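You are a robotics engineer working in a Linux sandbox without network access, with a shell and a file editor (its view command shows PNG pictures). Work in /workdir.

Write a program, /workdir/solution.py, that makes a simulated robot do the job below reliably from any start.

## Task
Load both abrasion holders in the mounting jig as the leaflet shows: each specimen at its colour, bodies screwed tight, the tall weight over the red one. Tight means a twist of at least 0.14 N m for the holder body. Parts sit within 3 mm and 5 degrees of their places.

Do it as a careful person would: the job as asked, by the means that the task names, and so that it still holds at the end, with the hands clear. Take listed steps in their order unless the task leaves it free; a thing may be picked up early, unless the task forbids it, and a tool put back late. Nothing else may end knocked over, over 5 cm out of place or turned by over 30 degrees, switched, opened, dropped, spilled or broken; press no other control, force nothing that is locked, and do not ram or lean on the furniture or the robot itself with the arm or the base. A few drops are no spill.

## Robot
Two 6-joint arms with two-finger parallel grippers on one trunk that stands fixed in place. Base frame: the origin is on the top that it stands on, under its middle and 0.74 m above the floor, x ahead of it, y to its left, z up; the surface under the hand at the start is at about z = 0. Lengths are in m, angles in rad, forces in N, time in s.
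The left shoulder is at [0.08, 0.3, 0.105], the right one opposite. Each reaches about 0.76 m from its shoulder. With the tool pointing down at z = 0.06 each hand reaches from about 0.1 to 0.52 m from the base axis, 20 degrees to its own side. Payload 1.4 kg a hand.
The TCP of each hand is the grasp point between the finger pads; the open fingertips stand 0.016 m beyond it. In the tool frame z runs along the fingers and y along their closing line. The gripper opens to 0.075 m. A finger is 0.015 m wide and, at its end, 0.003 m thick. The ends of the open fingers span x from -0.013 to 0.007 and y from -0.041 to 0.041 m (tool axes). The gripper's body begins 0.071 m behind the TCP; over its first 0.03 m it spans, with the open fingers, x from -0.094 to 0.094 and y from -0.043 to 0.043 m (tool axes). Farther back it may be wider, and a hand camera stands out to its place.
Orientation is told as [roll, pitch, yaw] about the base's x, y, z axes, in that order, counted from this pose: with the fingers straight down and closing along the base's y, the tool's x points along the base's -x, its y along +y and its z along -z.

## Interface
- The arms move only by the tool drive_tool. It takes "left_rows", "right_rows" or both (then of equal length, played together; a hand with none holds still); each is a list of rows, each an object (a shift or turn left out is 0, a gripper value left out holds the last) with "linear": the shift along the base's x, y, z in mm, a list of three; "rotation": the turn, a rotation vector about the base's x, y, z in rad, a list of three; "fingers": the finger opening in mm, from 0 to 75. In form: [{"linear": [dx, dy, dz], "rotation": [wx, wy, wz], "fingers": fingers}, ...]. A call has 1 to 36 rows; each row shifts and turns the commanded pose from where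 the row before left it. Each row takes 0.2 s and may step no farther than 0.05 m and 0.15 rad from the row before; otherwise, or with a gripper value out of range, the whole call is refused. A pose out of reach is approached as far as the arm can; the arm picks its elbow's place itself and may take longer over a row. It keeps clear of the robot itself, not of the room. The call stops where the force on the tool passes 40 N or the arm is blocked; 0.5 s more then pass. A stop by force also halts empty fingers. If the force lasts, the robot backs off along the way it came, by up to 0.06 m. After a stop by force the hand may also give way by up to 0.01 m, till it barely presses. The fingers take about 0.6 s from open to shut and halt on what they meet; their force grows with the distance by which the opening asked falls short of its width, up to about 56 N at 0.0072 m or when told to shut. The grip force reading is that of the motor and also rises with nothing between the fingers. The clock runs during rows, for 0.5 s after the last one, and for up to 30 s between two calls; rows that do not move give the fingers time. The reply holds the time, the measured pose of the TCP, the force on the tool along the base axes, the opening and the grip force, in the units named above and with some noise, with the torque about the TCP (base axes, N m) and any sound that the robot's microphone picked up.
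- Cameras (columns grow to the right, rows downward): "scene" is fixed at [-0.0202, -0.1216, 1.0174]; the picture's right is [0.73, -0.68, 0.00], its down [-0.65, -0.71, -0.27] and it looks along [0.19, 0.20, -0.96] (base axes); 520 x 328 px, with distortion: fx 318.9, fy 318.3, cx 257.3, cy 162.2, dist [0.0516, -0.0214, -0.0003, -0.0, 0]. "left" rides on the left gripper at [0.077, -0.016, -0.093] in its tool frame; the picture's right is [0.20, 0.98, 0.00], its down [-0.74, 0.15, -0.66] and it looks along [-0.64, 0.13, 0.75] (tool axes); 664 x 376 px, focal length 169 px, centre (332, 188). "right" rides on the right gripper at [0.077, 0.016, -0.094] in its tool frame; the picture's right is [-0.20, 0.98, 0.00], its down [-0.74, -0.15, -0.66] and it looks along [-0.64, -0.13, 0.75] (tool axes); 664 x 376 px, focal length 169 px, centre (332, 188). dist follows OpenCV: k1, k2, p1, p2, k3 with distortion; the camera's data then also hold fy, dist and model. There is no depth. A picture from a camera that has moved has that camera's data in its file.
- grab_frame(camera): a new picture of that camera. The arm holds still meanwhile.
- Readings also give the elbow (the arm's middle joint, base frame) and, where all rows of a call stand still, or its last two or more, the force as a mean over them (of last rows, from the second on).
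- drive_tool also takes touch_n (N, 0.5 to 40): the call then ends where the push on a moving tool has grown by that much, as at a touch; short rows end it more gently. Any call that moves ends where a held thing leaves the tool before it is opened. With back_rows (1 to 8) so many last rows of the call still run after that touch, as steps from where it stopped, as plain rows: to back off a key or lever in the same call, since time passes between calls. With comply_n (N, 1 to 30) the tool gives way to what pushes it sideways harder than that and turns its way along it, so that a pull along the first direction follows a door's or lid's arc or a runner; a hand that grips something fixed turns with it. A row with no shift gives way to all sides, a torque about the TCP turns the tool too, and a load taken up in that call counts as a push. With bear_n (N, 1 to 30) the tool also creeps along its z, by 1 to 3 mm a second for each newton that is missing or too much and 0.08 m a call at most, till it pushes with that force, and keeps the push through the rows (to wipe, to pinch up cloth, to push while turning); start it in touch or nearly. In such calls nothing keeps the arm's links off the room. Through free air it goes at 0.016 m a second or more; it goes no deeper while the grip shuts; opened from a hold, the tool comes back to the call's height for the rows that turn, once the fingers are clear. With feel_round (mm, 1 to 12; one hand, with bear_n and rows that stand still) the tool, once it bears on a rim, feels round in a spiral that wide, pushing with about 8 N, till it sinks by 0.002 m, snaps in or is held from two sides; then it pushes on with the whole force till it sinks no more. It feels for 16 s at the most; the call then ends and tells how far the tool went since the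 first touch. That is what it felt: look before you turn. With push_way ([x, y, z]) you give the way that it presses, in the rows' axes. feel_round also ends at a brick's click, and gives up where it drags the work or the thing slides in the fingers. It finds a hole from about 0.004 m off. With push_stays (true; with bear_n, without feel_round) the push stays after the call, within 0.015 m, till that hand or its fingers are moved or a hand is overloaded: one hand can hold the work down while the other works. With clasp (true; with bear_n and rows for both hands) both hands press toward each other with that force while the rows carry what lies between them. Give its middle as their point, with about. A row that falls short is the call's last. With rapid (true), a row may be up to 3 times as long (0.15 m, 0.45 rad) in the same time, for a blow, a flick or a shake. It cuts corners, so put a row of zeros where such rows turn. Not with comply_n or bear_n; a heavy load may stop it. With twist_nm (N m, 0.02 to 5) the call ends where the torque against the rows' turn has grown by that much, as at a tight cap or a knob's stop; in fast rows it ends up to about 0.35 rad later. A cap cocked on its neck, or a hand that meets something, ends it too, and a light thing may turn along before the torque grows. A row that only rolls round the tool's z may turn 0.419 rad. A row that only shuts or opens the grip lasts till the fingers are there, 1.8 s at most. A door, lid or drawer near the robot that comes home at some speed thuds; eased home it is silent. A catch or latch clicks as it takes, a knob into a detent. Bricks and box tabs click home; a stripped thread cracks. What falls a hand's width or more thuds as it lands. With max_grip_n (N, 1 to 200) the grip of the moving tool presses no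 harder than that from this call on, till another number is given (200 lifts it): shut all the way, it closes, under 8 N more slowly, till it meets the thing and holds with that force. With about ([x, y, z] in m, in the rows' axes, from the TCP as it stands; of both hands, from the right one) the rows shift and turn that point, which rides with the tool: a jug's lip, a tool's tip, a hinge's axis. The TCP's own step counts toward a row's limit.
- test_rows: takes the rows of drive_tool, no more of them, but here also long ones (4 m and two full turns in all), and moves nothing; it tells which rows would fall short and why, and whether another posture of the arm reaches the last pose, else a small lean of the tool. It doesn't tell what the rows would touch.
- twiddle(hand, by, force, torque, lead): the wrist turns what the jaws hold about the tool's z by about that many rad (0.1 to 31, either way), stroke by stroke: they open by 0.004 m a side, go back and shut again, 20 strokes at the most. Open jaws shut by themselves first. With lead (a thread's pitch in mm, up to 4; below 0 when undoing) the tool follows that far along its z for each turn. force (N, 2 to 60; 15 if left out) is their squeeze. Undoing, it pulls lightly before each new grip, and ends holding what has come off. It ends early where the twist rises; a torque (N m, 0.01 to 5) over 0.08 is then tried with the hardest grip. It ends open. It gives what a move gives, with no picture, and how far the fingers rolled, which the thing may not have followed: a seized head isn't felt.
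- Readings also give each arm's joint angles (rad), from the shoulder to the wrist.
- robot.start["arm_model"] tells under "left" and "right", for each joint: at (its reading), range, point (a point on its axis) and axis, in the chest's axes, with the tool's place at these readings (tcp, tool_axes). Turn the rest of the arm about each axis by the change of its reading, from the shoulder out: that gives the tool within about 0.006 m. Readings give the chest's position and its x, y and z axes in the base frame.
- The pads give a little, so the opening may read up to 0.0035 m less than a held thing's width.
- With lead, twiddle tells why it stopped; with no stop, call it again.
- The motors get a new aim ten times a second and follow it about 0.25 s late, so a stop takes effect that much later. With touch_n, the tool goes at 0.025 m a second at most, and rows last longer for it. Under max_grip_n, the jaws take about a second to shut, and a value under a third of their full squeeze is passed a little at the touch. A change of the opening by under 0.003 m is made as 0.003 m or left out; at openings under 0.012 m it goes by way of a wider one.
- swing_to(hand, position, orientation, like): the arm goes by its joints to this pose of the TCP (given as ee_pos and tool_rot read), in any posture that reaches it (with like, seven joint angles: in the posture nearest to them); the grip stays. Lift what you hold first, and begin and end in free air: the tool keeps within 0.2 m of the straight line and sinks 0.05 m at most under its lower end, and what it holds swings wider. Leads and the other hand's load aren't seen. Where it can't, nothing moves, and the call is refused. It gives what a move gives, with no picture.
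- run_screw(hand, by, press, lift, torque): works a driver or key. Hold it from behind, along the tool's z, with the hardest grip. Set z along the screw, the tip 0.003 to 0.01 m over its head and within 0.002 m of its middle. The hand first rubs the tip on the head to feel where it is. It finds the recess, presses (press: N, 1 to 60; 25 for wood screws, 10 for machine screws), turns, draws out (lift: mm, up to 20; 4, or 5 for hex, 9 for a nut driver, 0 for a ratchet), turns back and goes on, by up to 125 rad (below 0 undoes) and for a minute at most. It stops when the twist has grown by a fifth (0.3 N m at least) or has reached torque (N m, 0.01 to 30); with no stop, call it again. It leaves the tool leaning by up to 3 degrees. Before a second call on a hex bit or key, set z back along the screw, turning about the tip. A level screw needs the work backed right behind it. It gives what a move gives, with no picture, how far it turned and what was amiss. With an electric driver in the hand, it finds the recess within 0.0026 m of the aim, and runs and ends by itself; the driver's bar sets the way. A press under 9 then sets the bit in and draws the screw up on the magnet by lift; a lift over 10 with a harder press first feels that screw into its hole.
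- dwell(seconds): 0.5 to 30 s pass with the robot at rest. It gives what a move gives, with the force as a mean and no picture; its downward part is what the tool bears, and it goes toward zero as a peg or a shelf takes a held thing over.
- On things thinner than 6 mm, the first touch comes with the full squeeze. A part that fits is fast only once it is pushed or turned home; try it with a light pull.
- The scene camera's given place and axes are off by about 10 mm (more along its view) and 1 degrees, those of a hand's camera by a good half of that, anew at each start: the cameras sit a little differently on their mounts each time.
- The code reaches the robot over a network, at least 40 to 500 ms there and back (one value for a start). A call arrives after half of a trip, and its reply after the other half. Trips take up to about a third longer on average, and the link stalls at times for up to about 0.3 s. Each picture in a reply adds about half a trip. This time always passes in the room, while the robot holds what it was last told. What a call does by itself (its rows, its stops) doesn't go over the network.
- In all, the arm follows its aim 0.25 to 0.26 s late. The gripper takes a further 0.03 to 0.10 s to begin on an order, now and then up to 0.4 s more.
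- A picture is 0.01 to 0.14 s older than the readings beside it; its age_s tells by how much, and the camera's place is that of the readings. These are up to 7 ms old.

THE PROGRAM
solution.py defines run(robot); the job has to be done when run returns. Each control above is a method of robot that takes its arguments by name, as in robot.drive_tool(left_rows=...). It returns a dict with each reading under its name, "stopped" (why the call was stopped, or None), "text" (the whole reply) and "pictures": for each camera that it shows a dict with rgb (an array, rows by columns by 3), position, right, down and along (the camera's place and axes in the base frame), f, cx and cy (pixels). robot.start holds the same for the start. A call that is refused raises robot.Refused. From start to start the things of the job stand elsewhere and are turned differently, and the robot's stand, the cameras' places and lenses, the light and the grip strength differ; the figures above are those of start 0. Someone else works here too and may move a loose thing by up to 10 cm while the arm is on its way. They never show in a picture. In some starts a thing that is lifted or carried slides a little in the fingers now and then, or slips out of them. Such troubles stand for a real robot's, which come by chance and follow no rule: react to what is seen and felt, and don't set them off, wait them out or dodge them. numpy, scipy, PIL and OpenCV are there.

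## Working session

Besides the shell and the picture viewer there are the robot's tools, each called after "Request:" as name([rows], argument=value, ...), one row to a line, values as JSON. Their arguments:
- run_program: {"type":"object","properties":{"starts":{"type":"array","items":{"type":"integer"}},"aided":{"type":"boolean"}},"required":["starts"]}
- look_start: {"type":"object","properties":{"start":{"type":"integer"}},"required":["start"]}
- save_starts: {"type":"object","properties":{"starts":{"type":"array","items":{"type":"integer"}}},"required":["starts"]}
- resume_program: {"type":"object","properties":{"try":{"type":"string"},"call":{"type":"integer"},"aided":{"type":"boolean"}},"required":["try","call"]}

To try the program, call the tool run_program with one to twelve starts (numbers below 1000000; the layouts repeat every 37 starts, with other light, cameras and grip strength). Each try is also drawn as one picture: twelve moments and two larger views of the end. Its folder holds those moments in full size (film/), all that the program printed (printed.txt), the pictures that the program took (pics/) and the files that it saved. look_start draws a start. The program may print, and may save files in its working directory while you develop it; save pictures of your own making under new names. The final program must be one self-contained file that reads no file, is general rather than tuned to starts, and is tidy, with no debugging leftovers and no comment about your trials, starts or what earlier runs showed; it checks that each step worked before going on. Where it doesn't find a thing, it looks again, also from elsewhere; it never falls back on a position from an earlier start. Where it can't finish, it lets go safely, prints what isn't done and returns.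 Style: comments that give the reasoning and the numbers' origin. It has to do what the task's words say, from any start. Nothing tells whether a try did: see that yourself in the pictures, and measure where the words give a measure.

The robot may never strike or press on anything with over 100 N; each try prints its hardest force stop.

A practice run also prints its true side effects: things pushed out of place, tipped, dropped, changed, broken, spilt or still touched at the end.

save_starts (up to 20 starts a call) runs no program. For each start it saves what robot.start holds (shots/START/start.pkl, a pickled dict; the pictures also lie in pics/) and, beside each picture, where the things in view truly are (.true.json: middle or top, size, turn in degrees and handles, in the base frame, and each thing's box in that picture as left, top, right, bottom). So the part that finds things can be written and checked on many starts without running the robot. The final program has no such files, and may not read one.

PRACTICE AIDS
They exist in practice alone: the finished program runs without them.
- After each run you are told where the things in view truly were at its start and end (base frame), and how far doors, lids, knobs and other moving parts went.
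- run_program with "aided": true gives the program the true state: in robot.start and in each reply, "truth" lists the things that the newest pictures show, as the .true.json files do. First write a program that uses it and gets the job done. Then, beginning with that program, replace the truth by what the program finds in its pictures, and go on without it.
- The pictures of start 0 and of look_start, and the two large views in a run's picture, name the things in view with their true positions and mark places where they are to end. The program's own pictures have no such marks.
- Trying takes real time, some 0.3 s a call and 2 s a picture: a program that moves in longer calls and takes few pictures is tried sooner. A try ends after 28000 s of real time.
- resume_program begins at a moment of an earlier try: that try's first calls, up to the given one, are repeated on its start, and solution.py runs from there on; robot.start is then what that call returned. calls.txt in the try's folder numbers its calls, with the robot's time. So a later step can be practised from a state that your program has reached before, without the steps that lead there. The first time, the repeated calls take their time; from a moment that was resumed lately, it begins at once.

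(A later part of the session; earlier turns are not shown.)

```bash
                raise Trouble("the fingers didn't close on the body's skirt")
            yaw = first + wrap(yaw_of(arm.frame().R @ grip[1]) - first)
            while yaw - step > last - 0.1 and max(twists, default=0) < TIGHT:
                # Aiming 3 mm low keeps the threads in touch. The twist begins to rise 30 degrees
                # before the end; from then on small steps keep it under 1 N m.
                arm.move(arc(yaw, yaw - step, -0.003), rest=0, free=False)
                yaw -= step
                self.turned[station] += step
                twists.append(arm.reply[arm.name + "_ft_torque"][2])
                step = 0.04 if twists[-1] > np.median(twists[:20]) + 0.08 else 0.3
            tight = max(twists, default=0) >= TIGHT
            early = tight and self.turned[station] < 3 * np.pi
            if early:       # cocked on its thread: back off, so that it can drop straight
                arm.move(arc(yaw, first), rest=1, free=False)
                self.turned[station] -= first - yaw
            self.let_go(arm, skirt.wide * MM)
            self.belief.loosen(ring.entries, lying(0.0005, 0.02))
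            self.belief.loosen(body.entries, [0, 0, 0.001, 0, 0, 0])
            self.look(arm, body)
            print("    turned", self.turned[station], self.height(body, station), np.round(twists[-12:], 2))  # dev
            if early or self.turned[station] > limit:
                raise Trouble("the body binds before the thread's end" if early else "the body doesn't get tight")
            if tight:
                break
            arm.move(arc(yaw, first), rest=3)
        self.lift(arm, 0.03)

    # ------------------------------------------------------------------------ the steps

    def recover(self):
        """After a mishap: let go of what isn't held well, and get the hand into free air."""
        for arm in self.arms:
            if not arm.parked:
                self.planner.shunned.append(arm.posture)
                if arm.held and self.holds(arm, arm.held.kind):
                    arm.relax()
                else:
                    if arm.held:
                        arm.held.forget()
                    self.let_go(arm, arm.posture.opening + 0.012 * (arm.posture.opening > 0.005))
                self.lift(arm, 0.035)
                arm.synchronise()

    def load(self, part, station):
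        """One step of the leaflet at one station, tried anew from wherever a mishap leaves it."""
        self.planner.shunned, failures = [], 0
        while True:
            try:
                if failures:
                    self.recover()
                if failures % 3 == 2 and part.parent in self.arms and part.kind in STANDING:
                    self.set_down(part.parent)
                for missing in (part, *self.scene.loose):
                    if not missing.parent and (missing is part or part.parent not in self.arms):
                        self.seek(missing)
                if part not in self.stacks[station]:
                    if part.parent not in self.arms:
                        self.fetch(part, station)
                    self.place(part.parent, station)
                if part.kind in DISCS:
                    self.tamp(part, station)
                elif part.kind == "body":
                    self.screw(part, station)
                return
            except Trouble as trouble:
                failures += 1
                print(f"{part.kind}: {trouble}")
                if failures == 8:
                    raise

    def steps(self):
        """The leaflet's steps in their order, each for both stations."""
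        scene = self.scene
        for kind in ("ring", "specimen", "foam", "insert", "body", "spindle", "weight"):
            if kind == "specimen":
                parts = [scene.specimens[scene.colours[scene.board].index(c)] for c in scene.colours[scene.jig]]
            elif kind == "weight":
                parts = [scene.loose[LOOSE.index("tall weight" if c == "red" else "low weight")] for c in scene.colours[scene.jig]]
            else:
                # The part that lies farther to the left goes to the left station.
                parts = [p for p in (*scene.loose, *scene.foams, *scene.spindles) if p.kind == kind]
                parts.sort(key=lambda part: -(part.frame().p if part.parent else part.last_place)[1])
            yield from zip(parts, (0, 1))


def run(robot):
    job = Job(robot)
    job.survey()
E
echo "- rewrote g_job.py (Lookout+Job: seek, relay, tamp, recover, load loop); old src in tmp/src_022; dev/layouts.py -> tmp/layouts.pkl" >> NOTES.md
cat > dev/feas.py <<'E'
"""Offline: planning costs over all layouts from the truth."""
import sys,pickle,types,time; sys.path.insert(0,'/workdir/src')
import g_job; from g_job import *
L=pickle.load(open('/workdir/tmp/layouts.pkl','rb'))
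FIX={3:(.332,.11,-90),5:(.332,.01,-90),11:(.365,-.105,-45),19:(.332,-.05,-90),21:(.25,.2,-90),23:(.39,.125,-135),28:(.332,-.19,-90)}
out=[]; g_job.print=lambda *a: out.append(a)
def make(s):
    st=pickle.load(open('/workdir/shots/%d/start.pkl'%s,'rb')); job=Job(types.SimpleNamespace(start=st)); S=job.scene; B=job.belief
    j=FIX.get(s) or (*L[s]['jig'][0],L[s]['jig'][1]); S.jig.put(B,[j[0],j[1],0],about_z(np.radians(j[2])),[0]*6)
    S.colours={S.jig:('blue','red'),S.board:('blue','red')}
    for t in L[s]['things']:
        kind=t['name'].replace('holder ','').replace('loading ','').replace('specimen board','board')
        c=[x for x in (S.board,S.leaflet,*S.loose) if x.kind==kind and not x.parent]
        if c: c[0].put(B,[*t['centre'][:2],0],about_z(np.radians(t['yaw'])),[0]*6)
    S.stock_board(); S.bare=np.array([(x,y,0) for x in np.arange(.16,.6,.04) for y in np.arange(-.4,.41,.04)])
    for a in job.arms: a.posture=a.posture._replace(q=job.planner.hub(a,PARKED)); a.parked=True
    return job
if __name__=='__main__':
  for s in map(int,sys.argv[1:]):
    job=make(s); line=''
    for part,stn in job.steps():
        if not part.parent: line+=' ??'; job.assume_seated(part,stn); continue
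        try:
            arm,g,y,spot=job.choose(part,stn); o=out[-1]; line+=' %s%s%.1f/%.0f%s'%(part.kind[:2],o[3][0].upper(),o[4],o[8]/.12,'' if spot is None else '*')
        except Trouble as e: line+=' %sXXX'%part.kind[:2]
        job.assume_seated(part,stn)
        if part.kind=='body':
            try: job.stroke(stn); line+='(%.1f)'%out[-1][3]
            except Trouble: line+='(XXX)'
    print(s,line,flush=True)
E
time (python dev/feas.py 0 1 3 4 5 6 7 8 9 10 11 12 13 14 15 16 17 18 > tmp/o1 & python dev/feas.py $(seq 19 36) > tmp/o2; wait); cat tmp/o1 tmp/o2
```

```text
0  riL0.7/0 ?? spL0.6/0 spL0.6/0 foL0.5/0 foL0.6/0 inL0.6/0 inR0.7/1 boL0.1/1(3.3) boL0.1/0(3.3) spL0.5/1 spL0.5/1 loL2.0/3 taL0.8/2
1  riL0.7/0 riL0.4/0 spL0.7/0 spL0.6/0 foL0.6/0 foL0.6/0 inL0.7/0 inR0.9/2 boL0.3/2(1.6) boR0.5/2(3.3) spL0.5/1 spL0.5/1 loL1.7/2 taR1.5/4
3  riL0.5/0 riL0.4/0 spL0.6/0 spL0.6/0 foL0.5/0 foL0.6/0 inL0.7/1 inR0.7/1 boL0.0/0(3.3) boR0.5/3(3.3) spL0.5/1 spL0.5/1 loL1.8/2 taR1.3/3
4  riL0.4/1 riR0.4/0 spL0.7/1 spL1.5/3 foL0.6/1 foL1.4/3 inR0.6/0 inR0.6/0 boR0.2/2(3.3) boR0.0/0(3.3) spL0.7/2 spR0.9/3 loR2.0/3 taR0.9/2
5  riL0.4/0 riL0.5/1 spL0.6/0 spL1.0/1 foL0.5/0 foL1.0/1 inL0.6/0 inR0.6/0 boR0.3/2(3.3) boR0.0/0(3.3) spL0.5/1 spL0.7/2 loR2.3/3 taR1.0/2
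6  riL0.3/0 riL0.7/1 spL0.6/0 spL0.9/1 foL0.5/0 foL0.9/1 inL0.6/0 inR0.6/0 boR0.2/2(3.3) boR0.0/0(3.3) spL0.5/1 spL0.8/3 loR2.0/3 taR0.9/2
7  riL0.4/1 riR0.5/0 spL0.7/1 spL1.4/3 foL0.6/1 foL1.3/3 inR0.7/1 inR0.6/0 boL0.1/1(3.3) boR0.0/0(3.3) spL0.6/2 spL1.1/4 loR2.0/3 taR0.8/2
8  riL0.4/0 riL0.4/0 spL0.6/0 spL0.6/0 foL0.5/0 foL0.7/0 inL0.7/1 inR0.7/1 boL0.1/1(3.3) boR0.2/2(3.3) spL0.5/1 spL0.6/1 loL1.7/2 taL1.1/3
9  riL0.4/0 riL0.4/1 spL0.6/0 spL0.8/0 foL0.5/0 foL0.8/1 inR0.7/1 inR0.6/0 ?? boR0.0/0(3.3) spL0.5/1 spL0.6/2 loL2.0/3 taR1.0/2
10  riL1.3/0 riR0.5/1 spL0.9/2 spL1.9/4 foL0.8/2 foL1.8/4 inR0.6/0 inR0.6/0 boR0.1/1(3.3) boR0.0/0(3.3) spL0.8/3 spR1.1/4 loR2.0/3 taR0.8/2
11  riR1.5/4 riR0.4/0 spL0.7/1 spR0.7/1 foL0.6/1 foL1.5/4 inR1.2/3 inR1.6/4 boR0.0/0(3.3) boR0.1/1(3.3) spR0.6/2 spR0.6/2 loR1.8/2 taR1.1/3
12  riL0.4/0 riR0.5/1 spL0.6/0 spL1.4/3 foL0.6/1 foL1.3/3 inR0.7/1 inR0.6/0 boL0.1/1(3.3) boR0.0/0(3.3) spL0.6/2 spL1.1/4 loR1.9/2 taR0.8/2
13  riL0.6/1 riR0.7/2 spL0.7/1 spR1.1/2 foL0.6/1 foL1.3/3 inR0.9/0 inR0.6/0 boR0.1/1(3.3) boR0.0/0(3.3) spL0.7/2 spR0.6/2 loR1.9/2 taR1.0/2
14  riL0.4/0 riL0.5/1 spL0.6/0 spL0.7/1 foL0.5/0 foL0.7/1 inR0.7/1 inR0.6/0 boL0.1/1(3.3) boR0.1/1(3.3) spL0.6/2 spL0.8/3 loR2.1/3 taR3.9/6
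15  riL0.3/0 riR0.6/2 spL0.7/1 spL0.6/0 foL0.8/2 foL0.7/1 inL0.6/0 inR0.6/0 boL0.2/2(3.3) boR0.1/1(3.3) spL0.5/1 spL0.6/2 loL1.7/2 taR1.1/3
16  riR1.5/4 riR0.4/0 spR1.2/3 spR1.0/1 foL1.1/3 foR2.1/3 inR0.6/0 inR0.6/0 boR0.0/0(3.3) boR0.0/0(3.3) spR0.6/2 spR0.5/1 loR1.7/2 taR0.8/2
17  riL0.9/3 riR0.3/0 spR1.2/3 spR1.1/2 foL1.1/3 foR2.0/3 inR0.6/0 inR0.6/0 boR0.0/0(3.3) boR0.0/0(3.3) spR0.8/3 spR0.6/2 loR1.7/2 taR0.8/2
18  riL0.4/0 riR0.4/0 spL0.6/0 spL0.9/1 foL0.5/0 foL0.9/1 ?? inR0.6/0 boR0.2/2(2.7) boR0.1/1(3.3) spL0.5/1 spL0.6/2 loR2.5/4 taR1.1/3
19  riL0.3/0 riR0.5/1 spL0.6/0 spL1.2/2 foL0.6/0 foL1.1/2 inR0.7/1 inR0.6/0 boR0.1/1(3.3) boR0.0/0(3.3) spL0.6/2 spL0.8/3 loR2.0/3 taR0.8/2
20  riL0.6/1 riR0.4/0 spL0.7/1 spL1.5/3 foL0.6/1 foL1.4/3 inR0.7/1 inR0.6/0 boR0.1/1(3.3) boR0.0/0(3.3) spL0.6/2 spR0.9/3 loR2.0/3 taR0.8/2
21  riL0.5/0 riL0.4/0 spL0.7/0 spL0.6/0 foL0.6/0 foL0.5/0 inL1.2/0 inR2.8/5 boL0.0/0(3.3) boL0.1/1(3.3) spL0.5/1 spL0.5/1 loL3.0/1 taL1.1/3
22  riL0.5/0 riL0.4/1 spL0.6/0 spL0.7/0 foL0.5/0 foL0.8/1 inL0.7/1 inR0.6/0 boL0.0/0(3.3) boR0.2/2(3.3) spL0.5/1 spL0.6/2 loR2.0/3 taR0.8/2
23  riL0.4/0 riL0.9/3 spL1.2/3 spL1.0/2 foL1.8/4 foL2.2/3 inL0.6/0 inL0.6/0 ?? boR0.2/2(3.3) spL0.6/2 spL0.6/2 loL2.0/3 ??
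24  riL0.5/0 riL0.4/0 spL0.6/0 spL0.6/0 foL0.5/0 foL0.6/0 inL0.8/0 inR0.6/0 boL0.0/0(3.3) boR0.1/1(3.3) spL0.5/1 spL0.5/1 loL1.7/2 taR1.5/3
25  riL0.4/0 riL0.4/0 spL1.6/4 spL1.0/2 foL2.1/5 foL3.1/4 inL0.7/1 inL0.7/1 boL0.1/1(3.3) boR0.6/3(3.3) spL0.6/2 spL0.6/2 loL1.9/2 taL0.8/2
26  riL0.5/0 riL0.4/0 spL0.6/0 spL0.7/0 foL0.5/0 foL0.8/0 inL0.6/0 inR0.7/1 boL0.0/0(3.3) boL0.2/2(3.3) spL0.5/1 spL0.6/1 loL2.0/3 taL1.0/2
27  riL0.9/3 riR0.4/0 spR0.9/2 spR0.7/1 foL1.1/3 foR2.0/3 inR0.6/0 inR0.6/0 boR0.0/0(3.3) boR0.0/0(3.3) spR0.8/3 spR0.6/2 loR1.7/2 taR0.8/2
28  riR0.7/2 riR0.4/0 spR1.0/2 spR1.1/2 foL1.1/3 foR2.0/3 inR0.6/0 inR0.7/1 boR0.0/0(3.3) boR0.9/4(3.3) spR0.8/3 spR0.6/2 loR1.7/2 taR0.8/2
29  riL0.4/0 riL0.4/1 spL0.6/0 spL0.7/1 foL0.5/0 foL0.7/1 inL0.6/0 inR0.6/0 boR0.2/2(3.3) boR0.1/0(3.3) spL0.5/1 spL0.6/2 loL2.0/3 taR1.1/2
30  riL0.4/0 riR0.5/0 spL0.6/0 spL1.0/1 foL0.5/0 foL1.0/2 inR0.7/1 inR0.6/0 boL0.0/0(3.3) boR1.3/4(3.3) spL0.5/1 spL0.8/3 loL2.0/3 taR0.9/2
31  riL1.4/0 riR0.4/0 spL0.6/0 spL0.8/1 foL0.5/0 foL0.8/1 inL0.7/1 inR0.7/1 boR0.2/2(3.3) boR0.0/0(3.3) spL0.5/1 spL0.7/2 loR2.0/3 taR0.9/2
32  riL0.4/0 riL0.4/0 spL0.6/0 spL0.6/0 foL0.5/0 foL0.7/0 inL0.6/0 inR0.9/2 boL0.0/0(3.3) boL0.0/0(3.3) spL0.5/1 spL0.5/1 loL1.7/2 taR1.5/4
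33  riL0.4/0 riR0.4/0 spL0.6/0 spL0.9/1 foL0.5/0 foL0.9/1 inR0.7/1 inR0.7/1 boL0.2/2(3.3) boR0.1/0(3.3) spL0.5/1 spL0.8/2 loR2.1/3 taR0.9/2
34  riL0.3/0 riL0.4/1 spL0.6/0 spL0.9/1 foL0.5/0 foL0.9/1 inR0.7/1 inR0.7/1 boL0.0/0(3.3) boR0.0/0(3.3) spL0.5/1 spL0.6/2 loR2.0/2 taR1.6/1
35  riL0.5/1 riL0.5/0 spL0.6/0 spL0.6/0 foL0.5/0 foL0.6/0 inL0.6/0 inR0.6/0 boL0.0/0(3.3) boL0.1/1(3.3) spL0.5/1 spL0.6/2 loL1.7/2 taR1.1/3
36  riL0.4/1 riR0.4/0 spL0.7/1 spL1.5/3 foL0.6/1 foL1.4/3 inR0.7/1 inR0.6/0 boR0.0/0(3.3) boR0.0/0(3.3) spR0.6/2 spR0.6/2 loR1.8/2 taR0.8/2
real	1m24.229s
user	2m45.429s
sys	0m1.244s
```

```bash
cd /workdir; wc -l src/*.py dev/*.py; cat tmp/m1.py
```

```text
   251 src/a_base.py
   189 src/b_shapes.py
   291 src/c_vision.py
   230 src/d_scene.py
   193 src/e_arm.py
   146 src/f_plan.py
   583 src/g_job.py
    43 dev/arm0.py
    59 dev/ba.py
    22 dev/base.py
    12 dev/build.py
    31 dev/edge0.py
    30 dev/feas.py
    64 dev/harness.py
    72 dev/jigfit.py
    29 dev/kin.py
    28 dev/layouts.py
    13 dev/moves.py
    46 dev/replay.py
    13 dev/see.py
    41 dev/tools.py
    22 dev/util.py
    15 dev/zm.py
    35 dev/zoom.py
  2458 total
VERBOSE=True
def run(robot):
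    job=Job(robot); job.survey()
    print([ (p.kind,p.parent and p.frame().p) for p in job.scene.loose])
    for part,s in job.steps():
        checkpoint(job,(part.kind,s)); job.load(part,s); truth(part.kind.split()[0])
    checkpoint(job,'end')
```

```bash
cd /workdir; cat src/g_job.py
```

```text
from f_plan import *  # dev


# ---------------------------------------------------------------------------- looking about

# Bearing, radius, height and tilt of the first pictures. The hand stays drawn in, which is safe
# before anything is known, and the different openings show the camera where the fingers are.
SURVEY = ((1.1, 0.2, 0.23, 0.3), (0.45, 0.2, 0.23, 0.3), (-0.15, 0.2, 0.23, 0.3), (-0.65, 0.2, 0.23, 0.3),
          (-1.1, 0.2, 0.23, 0.3), (-1.1, 0.17, 0.16, 0), (-0.35, 0.17, 0.16, 0), (0.5, 0.17, 0.16, 0))
SURVEY_OPENINGS = (75, 50, 25, 25, 50, 25, 25, 75)
PARKED = 0.9    # the bearing of an arm that waits: outward, clear of the other arm's work


class Lookout:
    """Moves the arms about, one at a time, and keeps the scene up to date."""

    def __init__(self, robot):
        self.belief = Belief()
        self.arms = [Arm(robot, name, self.belief) for name in ("left", "right")]
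        self.scene = Scene(self.belief, self.arms)
        self.planner = Planner(self.scene, self.arms)

    def travel(self, arm, goal, opening=None):
        for other in self.arms:
            if other is not arm:
                self.park(other)
        load = arm.held.shape.corners[::3] @ arm.held.R.T + arm.held.p if arm.held else None
        path = self.planner.route(arm, goal, max(arm.posture.opening, opening or 0), load)
        arm.parked = False
        arm.move(path, rest=4, fingers=opening)

    def park(self, arm):
        if not arm.parked:
            arm.move(self.planner.route(arm, self.planner.hub(arm, PARKED), arm.posture.opening))
            arm.parked = True

    def lift(self, arm, rise):
        """Raise the hand straight up, or by the shoulder where the wrist's range doesn't allow that."""
        tool = arm.frame()
        try:
            path = arm.line(tool.p + rise * UP, tool.R)
        except Trouble:
            path = [arm.dip(arm.posture.q, -rise)]
        arm.move(path, pace=0.5, rest=3)

    def look(self, arm, *things):
        """Take a picture, place the camera by jig and board, and tell which of the things it shows."""
        view = arm.look()
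        for plate in (self.scene.jig, self.scene.board):
            if plate.parent:
                self.scene.locate(view, plate)
        return view, [self.scene.locate(view, thing) for thing in things]

    def wake(self, arm):
        """Lift the hand straight over the spindles that it may straddle, then draw it in."""
        p, R, _, _ = arm.chain.forward(arm.posture.q)
        away = p - arm.chain.foot
        bearing = np.arctan2(away[1], away[0])
        for tilt in (0.3, 0.45, 0.15, 0.6, 0):
            leaning = turn(about_z(bearing) @ [0, -tilt, 0]) @ R
            if arm.chain.room(arm.chain.inverse(np.r_[p[:2], 0.18], leaning, arm.posture.q)[0]) > 0.05:
                break
        arm.move(arm.line(np.r_[p[:2], 0.18], leaning))
        arm.synchronise()
        arm.move([self.planner.hub(arm, bearing * np.sign(arm.chain.foot[1])), self.planner.hub(arm, PARKED)])
        arm.parked = True

    def sweep(self, arm, turned):
        views = []
        for (bearing, *rest), opening in zip(SURVEY, SURVEY_OPENINGS):
            arm.move([self.planner.hub(arm, bearing + turned, *rest)], rest=4, fingers=opening * MM)
            views.append(arm.look())
            for finger in views[-1].hand[:2]:
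                fit = views[-1].fit(finger)
                if fit.quality > 0.4:       # right fits give 0.5 to 0.8
                    views[-1].accept(fit)
        arm.move([self.planner.hub(arm, PARKED)])
        return views

    def calibrate(self, views):
        """Learn an arm's errors from the jig, outward from the picture that shows it best."""
        first = self.scene.find_plate(self.scene.jig, views)
        for view in sorted(views, key=lambda view: np.abs(view.posture.q - first.posture.q).sum()) if first else ():
            self.scene.recall(view)
        return bool(first)

    def survey(self):
        scene, views, known = self.scene, {arm: [] for arm in self.arms}, {}
        for arm in self.arms:
            self.wake(arm)
        for turned in (0, 0.25, -0.2):
            for arm in self.arms:
                views[arm] += self.sweep(arm, turned)
                known[arm] = known.get(arm) or self.calibrate(views[arm])
            sure = [view for arm in self.arms if known[arm] for view in views[arm]]
            if sure and scene.find_plate(scene.board, sure):
                break
        else:
            raise Trouble("the jig and the specimens' board aren't found")
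        scene.stock_board()
        scene.find_leaflet(sure)
        # Now the hands may reach out. Close pictures of the jig tell how the stretched arms sag.
        for arm in self.arms:
            for count, q in enumerate(self.planner.viewpoints(arm, scene.jig.frame().p)[:6]):
                if count < 2 or not known[arm]:
                    self.travel(arm, q, 0.075)
                    views[arm].append(self.look(arm)[0] if known[arm] else arm.look())
                    known[arm] = known[arm] or self.calibrate(views[arm])
            if not known[arm]:
                raise Trouble(f"the {arm.name} camera doesn't find the jig")
        every = [view for arm in self.arms for view in views[arm]]
        for view in every:
            scene.recall(view)
        scene.find_leaflet(every)
        scene.find_parts(every)
        for arm in self.arms:
            self.belief.reset(arm.drift, arm.DRIFT)

    def seek(self, part):
        """Look for a missing part: first round the place where it was, then everywhere."""
        arms = sorted(self.arms, key=lambda arm: np.linalg.norm(part.last_place - arm.chain.foot))
        stops = [self.planner.viewpoints(arm, part.last_place) for arm in arms]
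        for first, last in ((0, 3), (3, 7), (7, 14)):
            for arm, postures in zip(arms, stops):
                views = []
                for q in postures[first:last]:
                    self.travel(arm, q, 0.075)
                    views.append(self.look(arm)[0])
                    self.scene.forget_gone(views[-1])
                self.scene.find_parts(views)
                if part.parent:
                    return
        raise Trouble(f"the {part.kind} isn't found")


# ---------------------------------------------------------------------------- the job

# Where each kind belongs, in mm over the pocket's floor: the height of its underside when it is
# home, when it meets what guides it, and when it may be let go; and how well (mm) it is aimed.
# Discs are dropped in from over the ring's rim, on which the fingertips come to stand.
Seat = namedtuple("Seat", "home rim release aim")
SEATS = {
    "ring": Seat(0, 5, 2.5, 0.7),
    "specimen": Seat(2, 19, 20.5, 0.6),
    "foam": Seat(4, 18.5, 20, 0.6),
    "insert": Seat(6.5, 16, 9.5, 0.5),
    "body": Seat(11.4, 16, 13, 0.5),
    "spindle": Seat(35, 56.4, 39, 0.6),
    "low weight": Seat(89, 130, 92, 0.8),
    "tall weight": Seat(89, 130, 92, 0.8),
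}
POCKETS = np.array([[-55, 8, 12], [55, 8, 12]]) * MM
DISCS = ("specimen", "foam")
STANDING = ("ring", "insert", "body", "low weight", "tall weight")     # can be set down on the table
# Where to aim (mm off the axis) after each miss; the holes are about 1 mm wider than the parts.
SECOND_AIMS = ((0, 0), (0, 0), (1.2, 0), (-1.2, 0), (0, 1.2), (0, -1.2))
# The shoulder's pushes (rad) beyond its friction: the last one makes about 7 N at mid reach.
PUSHES = (0.006, 0.016, 0.028)
# The twist (N m, as read) that tells the thread's end. Friction reads as about 0.1, so this is
# well over the 0.14 that is asked for. The thread is two turns long.
TIGHT = 0.5


class Job(Lookout):
    """Builds the two holders, part by part."""

    def __init__(self, robot):
        super().__init__(robot)
        self.stacks = [[], []]      # what has been put at each of the jig's two stations
        self.turned = [0.0, 0.0]    # how far each body has been screwed on

    # ------------------------------------------------------------------------ places

    def guide(self, kind, station):
        """What a part of that kind goes into or over."""
        stack = self.stacks[station]
        return self.scene.jig if kind == "ring" else stack[{"spindle": 4, "low weight": 5, "tall weight": 5}.get(kind, 0)]

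    def seat(self, kind, station, height):
        """The point at a height in mm on the axis of what guides that kind to its place."""
        jig, guide = self.scene.jig.frame(), self.guide(kind, station).frame()
        floor = jig.p + jig.R @ POCKETS[station]
        if kind == "ring":
            return floor + height * MM * UP
        return guide.p + guide.R[:, 2] * (floor[2] + height * MM - guide.p[2])

    def height(self, part, station):
        """How high (mm) the part is over its station's floor."""
        return (part.frame().p - self.seat("ring", station, 0))[2] / MM

    def in_hand(self, arm):
        tool, own = arm.frame(), arm.held.frame()
        return (own.p - tool.p) @ tool.R, tool.R.T @ own.R

    # ------------------------------------------------------------------------ choosing

    def delivery(self, arm, kind, grips, station):
        seat = SEATS[kind]
        low = min(seat.rim, seat.release) - 2
        return self.planner.stances(arm, kind, grips, self.seat(kind, station, low), self.scene.jig.frame().R,
                                    (seat.rim + 15 - low) * MM, HOLDS[kind].narrow * MM, [self.scene.jig, *self.stacks[station]])

    def free_spots(self, arm, kind, grips):
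        """Places on the table where a part could be set down, with the stances there."""
        spots = self.scene.bare[np.linalg.norm(self.scene.bare - [0.3, 0, 0], axis=1) < 0.3]
        for thing in self.scene.things():
            if thing.parent not in self.arms:
                frame = thing.frame()
                spots = spots[thing.shape.distance((spots + 0.005 * UP - frame.p) @ frame.R) > 0.055]
        hold = HOLDS[kind]
        return spots, [self.planner.stances(arm, kind, grips, spot, np.eye(3), hold.lift * MM, hold.wide * MM, []) for spot in spots]

    def choose(self, part, station):
        """The arm, grip and yaw for taking the part, and where to set it down if no grip suits both ends."""
        kind, hold, frame, grips = part.kind, HOLDS[part.kind], part.frame(), grips_for(part.kind)
        takes = [self.planner.stances(arm, kind, grips, frame.p, about_z(yaw_of(frame.R)), hold.lift * MM, hold.wide * MM,
                                      [part, self.scene.jig, *self.stacks[station]]) for arm in self.arms]
        take = np.array([cost for cost, _ in takes])
        give = np.array([self.delivery(arm, kind, grips, station)[0] for arm in self.arms])
        total, spot = take + give, None
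        if total.min() > 4 and kind in STANDING:
            (spots, left), (_, right) = (self.free_spots(arm, kind, grips) for arm in self.arms)
            for place, *stances in zip(spots, left, right):
                there = np.array([cost for cost, _ in stances])
                relayed = take + there + (there + give).min() + 1.5
                if relayed.min() < total.min():
                    total, spot = relayed, place
        if np.isinf(total.min()):
            raise Trouble(f"no arm can take the {kind} to its place")
        a, g = np.unravel_index(total.argmin(), total.shape)
        print("  choose", kind, station, self.arms[a].name, total.min(), "take", take[a, g], "tilt", TILTS[g], spot)  # dev
        return self.arms[a], (grips[0][g], grips[1][g]), yaw_of(takes[a][1][g]) - yaw_of(frame.R), spot

    # ------------------------------------------------------------------------ taking and letting go

    def holds(self, arm, kind):
        return abs(arm.posture.opening / MM - HOLDS[kind].width) < 4.5

    def watch(self, arm, *others):
        """Make sure that the part is still held, and tell whether a new picture shows it."""
        if not self.holds(arm, arm.held.kind):
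            raise Trouble(f"the {arm.held.kind} has slipped out of the fingers")
        return self.look(arm, arm.held, *others)[1][0]

    def pick(self, arm, part, grip, yaw):
        hold, planned = HOLDS[part.kind], part.frame().p

        def pose(rise):
            frame = part.frame()
            gripped = frame.p + (frame.R[:, 2] - UP) * hold.tips * MM
            return tool_pose(grip, gripped + rise * UP, about_z(yaw_of(frame.R) + yaw))

        def confirm():
            view, (seen,) = self.look(arm, part)
            if part in self.scene.loose and seen is False:
                part.forget()
            gone = self.scene.forget_gone(view)
            if not part.parent or gone or np.linalg.norm(part.frame().p - planned) > 0.012:
                raise Trouble("things don't lie as they did")
            return seen

        # The first look is from over the tallest loose part, in case one has been moved here.
        hover = arm.solve(*pose(hold.lift * MM))
        self.travel(arm, arm.dip(hover, min(hold.tips + hold.lift - 70, 0) * MM), hold.wide * MM)
        sightings = [confirm()]
        for rise in (hold.lift * MM, 0.012):
            arm.move(arm.line(*pose(rise)), pace=0.5, rest=3)
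            sightings.append(confirm())
        if not any(sightings):
            part.forget()
            raise Trouble(f"the {part.kind} isn't where it was")
        arm.move(arm.line(*pose(0.002)), pace=0.4, rest=3)
        for _ in range(2):
            settled = arm.settle(*pose(0), part.frame().p + UP * hold.tips * MM, (0.0012, 0.0014, 0.03, 0.06))
            confirm()
            if settled:
                break
        arm.fingers(0, hold.force)
        print("   gripped", part.kind, arm.posture.opening, arm.reply[arm.name + "_finger_force"])  # dev
        if not self.holds(arm, part.kind):
            raise Trouble(f"the fingers didn't close on the {part.kind}")
        part.hand_over(arm, [0.001, 0.0003, 0.001, 0.008, 0.02, 0.04 * (part.kind == "ring")])
        # Closing has brought the gripped place to the middle between the fingers.
        part.p[1] -= (part.p + part.R @ UP * (hold.tips + 4) * MM)[1]
        arm.held, arm.posture = part, arm.posture._replace(payload=hold.mass)
        self.lift(arm, hold.lift * MM)
        self.watch(arm)

    def let_go(self, arm, opening):
        arm.held, arm.posture = None, arm.posture._replace(payload=0.0)
        arm.relax()
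        arm.fingers(opening)

    def set_down(self, arm, spot=None):
        """Stand the held part on the table: at that spot, or wherever it is easiest."""
        part, hold = arm.held, HOLDS[arm.held.kind]
        spots, stances = self.free_spots(arm, part.kind, tuple(g[None] for g in self.in_hand(arm)))
        costs = np.array([cost[0] for cost, _ in stances]) + (0 if spot is None else 50 * np.linalg.norm(spots - spot, axis=1))
        if not np.isfinite(costs).any():
            raise Trouble(f"there is no place to set the {part.kind} down")
        spot, R = spots[costs.argmin()], stances[costs.argmin()][1][0]
< truncated lines 302-308 >
...let_go(arm, hold.wide * MM)
        part.put(self.belief, frame.p * [1, 1, 0], about_z(yaw_of(frame.R)), lying(0.002, 0.1 * (part.kind == "ring")))
        self.lift(arm, hold.lift * MM)

    def fetch(self, part, station):
        for _ in range(3):
            arm, grip, yaw, spot = self.choose(part, station)
            self.pick(arm, part, grip, yaw)
            if spot is None:
                return
            self.set_down(arm, spot)
        raise Trouble(f"the {part.kind} can't be taken so that it fits")

    # ------------------------------------------------------------------------ fitting

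    def place(self, arm, station):
        """Line the held part up over its seat by sight, and lower it until it is felt to be home."""
        part, stack = arm.held, self.stacks[station]
        kind, seat, guide = part.kind, SEATS[part.kind], self.guide(part.kind, station)
        cost, turned = self.delivery(arm, kind, tuple(g[None] for g in self.in_hand(arm)), station)
        if np.isinf(cost[0]):
            raise Trouble(f"the {kind} can't be brought to its place as it is held")
        yaw, aside = yaw_of(turned[0]) - yaw_of(self.scene.jig.frame().R), np.zeros(3)
        inside = seat.release if kind in DISCS else max(seat.release, seat.rim - 4)

        def pose(height, twist=0.0):
            R = about_z(yaw_of(self.scene.jig.frame().R) + yaw + twist)
            return tool_pose(self.in_hand(arm), self.seat(kind, station, height) + aside, R)

        def line_up():
            arm.move([arm.dip(arm.solve(*pose(seat.rim - 1), arm.posture.q), -0.009)], pace=0.4, rest=3)
            within = (seat.aim * MM, 0.003, 0.025, 0.025 if kind == "ring" else 0.2)
            sightings = []
            for _ in range(4):
                sightings.append(self.watch(arm))
                if arm.settle(*pose(seat.rim - 1), self.seat(kind, station, seat.rim - 1), within, gap=0.008):
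                    break
            # The spindle's thin, mirroring shaft isn't always made out, but the pads keep it straight.
            if not any(sightings) and kind != "spindle":
                raise Trouble(f"the {kind} isn't seen between the fingers")

        def descend(goal):
            for push in PUSHES:
                if self.height(part, station) > goal:
                    arm.press((self.height(part, station) - goal + 1.5) * MM, push)
            report("dipped")  # dev

        def wring():
            """Press with 5 to 9 N and twist: a close fit binds except at some angles."""
            depth = max(self.height(part, station) - 12, seat.home - 7)
            twists = np.array([0, 0.5, 1, 0.5, 0, -0.5, -1] if kind != "ring" else [0, 0.6, 0, -0.6, 0]) * 0.26
            arm.move(arm.solve(*pose(depth, twists), arm.posture.q), pace=0.35, rest=3, free=False)
            report("wrung")  # dev

        def off_axis():
            return np.linalg.norm(part.frame().p - self.seat(kind, station, self.height(part, station)))

        def report(label):  # dev
            print("   ", label, kind, self.height(part, station), (part.frame().p - self.seat(kind, station, self.height(part, station)))[:2] / MM, part.frame().R[:2, 2], arm.reply[arm.name + "_wrist_force"])  # dev

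        self.travel(arm, arm.solve(*pose(seat.rim + 15)))
        self.watch(arm, *stack[:1], *stack[4:])
        for aim in SECOND_AIMS:
            aside = about_z(yaw_of(arm.frame().R)) @ [*aim, 0] * MM
            line_up()
            descend(inside)
            if kind not in DISCS and self.height(part, station) > inside:
                wring()
            if kind in DISCS or self.height(part, station) < inside:
                break
            # It stands on the rim, which tells its height better than the pictures did.
            own, under = part.frame(), guide.frame()
            J = (np.r_[UP, np.cross(own.p, UP)] @ (own.J - under.J))[None]
            self.belief.measure(J, [np.clip(seat.rim - self.height(part, station), -3, 3) * MM], 0.001)
            report("blocked")  # dev
        else:
            raise Trouble(f"the {kind} doesn't go into its place")
        if kind not in DISCS:
            if self.height(part, station) > seat.release + 4 and off_axis() < 0.0065:
                arm.move(arm.line(*pose(seat.release - 2)), pace=0.25, rest=3, free=False)
                descend(seat.release)
            for _ in range(2):
                if self.height(part, station) > seat.release and off_axis() < 0.0065:
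                    wring()
            if self.height(part, station) > seat.release + 1 or off_axis() > 0.0065:
                arm.move(arm.line(*pose(self.height(part, station) + 2)), pace=0.25, free=False)
                arm.move(arm.line(*pose(seat.rim + 10)), pace=0.25, free=False)
                raise Trouble(f"the {kind} doesn't go home")
        if not self.holds(arm, kind):
            raise Trouble(f"the {kind} has slipped out of the fingers")
        self.let_go(arm, HOLDS[kind].narrow * MM)
        self.assume_seated(part, station)
        self.lift(arm, 0.01 if kind == "spindle" else 0.02)
        self.look(arm, *dict.fromkeys([stack[0]] if kind in DISCS else [stack[0], part]))
        report("placed")  # dev

    def assume_seated(self, part, station):
        guide, stack = self.guide(part.kind, station), self.stacks[station]
        under = guide.frame()
        # The ring has 1.7 mm and 7 degrees of play in its pocket; the others stand on what is under them.
        sigma = lying(0.001, 0.05) if part.kind == "ring" else [0.0005, 0.0005, 0.001, 0.005, 0.005, 0]
        part.put(guide, (self.seat(part.kind, station, SEATS[part.kind].home) - under.p) @ under.R, np.eye(3), sigma)
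        stack.append(part)
        self.belief.loosen(stack[0].entries, lying(0.0005, 0.02))

    def tamp(self, disc, station):
        """Feel whether the disc lies flat in the ring; if it hangs on the rim, drag it off."""
        top, grips = SEATS[disc.kind].home + disc.shape.corners[:, 2].max() / MM, grips_for("tamp", TILTS[2:])
        stances = [self.planner.stances(arm, "tamp", grips, self.seat(disc.kind, station, top), np.eye(3), 0.025, 0.046,
                                        [self.scene.jig, *self.stacks[station]]) for arm in self.arms]
        costs = np.array([cost + 0.7 * arm.parked for arm, (cost, _) in zip(self.arms, stances)])
        if np.isinf(costs.min()):
            raise Trouble("no arm can reach into the ring")
        a, g = np.unravel_index(costs.argmin(), costs.shape)
        arm = self.arms[a]

        def pose(height, aside=0.0):
            return tool_pose((grips[0][g], grips[1][g]), self.seat(disc.kind, station, height) + aside, stances[a][1][g])

        def tips():
            tool = arm.frame()
            return (tool.p + tool.R @ [0.0065, 0, 0.016] - self.seat("ring", station, 0))[2] / MM

        self.travel(arm, arm.solve(*pose(32)), 0.046)
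        view, _ = self.look(arm)
        # The ring's bore mirrors what lies in it: the specimen's colour, until the foam covers that.
        shown = self.scene.share(view, self.scene.colours[self.scene.jig][station], self.seat(disc.kind, station, 14), 0.009)
        print("    shown", shown)  # dev
        if shown is not None and (shown > 0.5) != (disc.kind == "specimen"):
            self.stacks[station].pop().forget()
            raise Trouble(f"the {disc.kind} isn't in the ring")
        arm.fingers(0, HOLDS["tamp"].force)
        arm.settle(*pose(22), self.seat(disc.kind, station, 22), (0.002, 0.003, 0.05, 0.3))
        arm.move(arm.line(*pose(top + 5)), pace=0.3, rest=2, free=False)
        for radius in (0.005, 0.007, 0.008, 0):
            # A disc that hangs on the rim stands at least 5 mm higher in the middle.
            for push in PUSHES[:2]:
                if tips() > top + 2.5:
                    arm.press((tips() - top + 1) * MM, push)
            print("    tamped", disc.kind, tips())  # dev
            if tips() < top + 2.5:
                break
            if not radius:
                raise Trouble(f"the {disc.kind} doesn't lie flat")
            circle = np.vstack([ring_of(radius, 0, 8), ring_of(radius, 0, 8)[:2], np.zeros(3)])
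            arm.move(arm.solve(*pose(tips() - 5, circle), arm.posture.q), pace=0.2, rest=2, free=False)
        self.lift(arm, 0.028)

    def stroke(self, station):
        """The arm, its grip on the body's skirt, and the yaws between which it can turn it farthest."""
        yaws = np.arange(0, 4 * np.pi, np.pi / 24)
        at, best = self.stacks[station][-1].frame().p, (-np.inf,)
        for arm in self.arms:
            for tilt in TILTS[:5]:
                grip = grip_for("skirt", tilt)
                q, room = arm.reach(*tool_pose(grip, at, about_z(yaws)))
                able = (room > 0.08) & (q[:, 2] > 0.5)
                able &= self.planner.clearance(arm, q, HOLDS["skirt"].wide * MM, [self.scene.jig, *self.stacks[station]]) > 0.005
                ends = np.flatnonzero(np.diff(np.r_[0, able, 0])).reshape(-1, 2) - [0, 1]
                for low, high in yaws[ends]:
                    length = min(high - low, 3.3)
                    worth = length - 3 * tilt - 0.5 * arm.parked - sum(p.arm is arm for p in self.planner.shunned)
                    if length > 0.6 and worth > best[0]:
                        best = worth, arm, grip, (low + high + length) / 2, (low + high - length) / 2
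        if len(best) == 1:
            raise Trouble("no arm has room to turn the body")
        print("   stroke", best[1].name, best[0], best[3] - best[4])  # dev
        return best[1:]

    def screw(self, body, station):
        """Turn the body by its skirt, stroke by stroke, until the thread's end stops it."""
        ring, skirt = self.stacks[station][0], HOLDS["skirt"]
        arm, grip, first, last = self.stroke(station)

        def pose(yaw, rise=0.0):
            return tool_pose(grip, body.frame().p + rise * UP, about_z(yaw))

        def arc(start, end, rise=0.0):
            return arm.solve(*pose(np.linspace(start, end, int(abs(end - start) / 0.1) + 2)[1:], rise))

        self.travel(arm, arm.solve(*pose(first, skirt.lift * MM)), skirt.wide * MM)
        self.look(arm, body)
        arm.move(arm.line(*pose(first, 0.002)), pace=0.4, rest=3)
        twists, step, limit = [], 0.3, self.turned[station] + 6 * np.pi
        while True:
            arm.settle(*pose(first), body.frame().p, (0.0015, 0.002, 0.03, 0.1))
            arm.fingers(0, skirt.force)
            if not self.holds(arm, "skirt"):
                raise Trouble("the fingers didn't close on the body's skirt")
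            yaw = first + wrap(yaw_of(arm.frame().R @ grip[1]) - first)
            while yaw - step > last - 0.1 and max(twists, default=0) < TIGHT:
                # Aiming 3 mm low keeps the threads in touch. The twist begins to rise 30 degrees
                # before the end; from then on small steps keep it under 1 N m.
                arm.move(arc(yaw, yaw - step, -0.003), rest=0, free=False)
                yaw -= step
                self.turned[station] += step
                twists.append(arm.reply[arm.name + "_ft_torque"][2])
                step = 0.04 if twists[-1] > np.median(twists[:20]) + 0.08 else 0.3
            tight = max(twists, default=0) >= TIGHT
            early = tight and self.turned[station] < 3 * np.pi
            if early:       # cocked on its thread: back off, so that it can drop straight
                arm.move(arc(yaw, first), rest=1, free=False)
                self.turned[station] -= first - yaw
            self.let_go(arm, skirt.wide * MM)
            self.belief.loosen(ring.entries, lying(0.0005, 0.02))
            self.belief.loosen(body.entries, [0, 0, 0.001, 0, 0, 0])
            self.look(arm, body)
            print("    turned", self.turned[station], self.height(body, station), np.round(twists[-12:], 2))  # dev
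            if early or self.turned[station] > limit:
                raise Trouble("the body binds before the thread's end" if early else "the body doesn't get tight")
            if tight:
                break
            arm.move(arc(yaw, first), rest=3)
        self.lift(arm, 0.03)

    # ------------------------------------------------------------------------ the steps

    def recover(self):
        """After a mishap: let go of what isn't held well, and get the hand into free air."""
        for arm in self.arms:
            if not arm.parked:
                self.planner.shunned.append(arm.posture)
                if arm.held and self.holds(arm, arm.held.kind):
                    arm.relax()
                else:
                    if arm.held:
                        arm.held.forget()
                    self.let_go(arm, arm.posture.opening + 0.012 * (arm.posture.opening > 0.005))
                self.lift(arm, 0.035)
                arm.synchronise()

    def load(self, part, station):
        """One step of the leaflet at one station, tried anew from wherever a mishap leaves it."""
        self.planner.shunned, failures = [], 0
        while True:
            try:
                if failures:
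                    self.recover()
                if failures % 3 == 2 and part.parent in self.arms and part.kind in STANDING:
                    self.set_down(part.parent)
                for missing in (part, *self.scene.loose):
                    if not missing.parent and (missing is part or part.parent not in self.arms):
                        self.seek(missing)
                if part not in self.stacks[station]:
                    if part.parent not in self.arms:
                        self.fetch(part, station)
                    self.place(part.parent, station)
                if part.kind in DISCS:
                    self.tamp(part, station)
                elif part.kind == "body":
                    self.screw(part, station)
                return
            except Trouble as trouble:
                failures += 1
                print(f"{part.kind}: {trouble}")
                if failures == 8:
                    raise

    def steps(self):
        """The leaflet's steps in their order, each for both stations."""
        scene = self.scene
        for kind in ("ring", "specimen", "foam", "insert", "body", "spindle", "weight"):
            if kind == "specimen":
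                parts = [scene.specimens[scene.colours[scene.board].index(c)] for c in scene.colours[scene.jig]]
            elif kind == "weight":
                parts = [scene.loose[LOOSE.index("tall weight" if c == "red" else "low weight")] for c in scene.colours[scene.jig]]
            else:
                # The part that lies farther to the left goes to the left station.
                parts = [p for p in (*scene.loose, *scene.foams, *scene.spindles) if p.kind == kind]
                parts.sort(key=lambda part: -(part.frame().p if part.parent else part.last_place)[1])
            yield from zip(parts, (0, 1))


def run(robot):
    job = Job(robot)
    job.survey()
```

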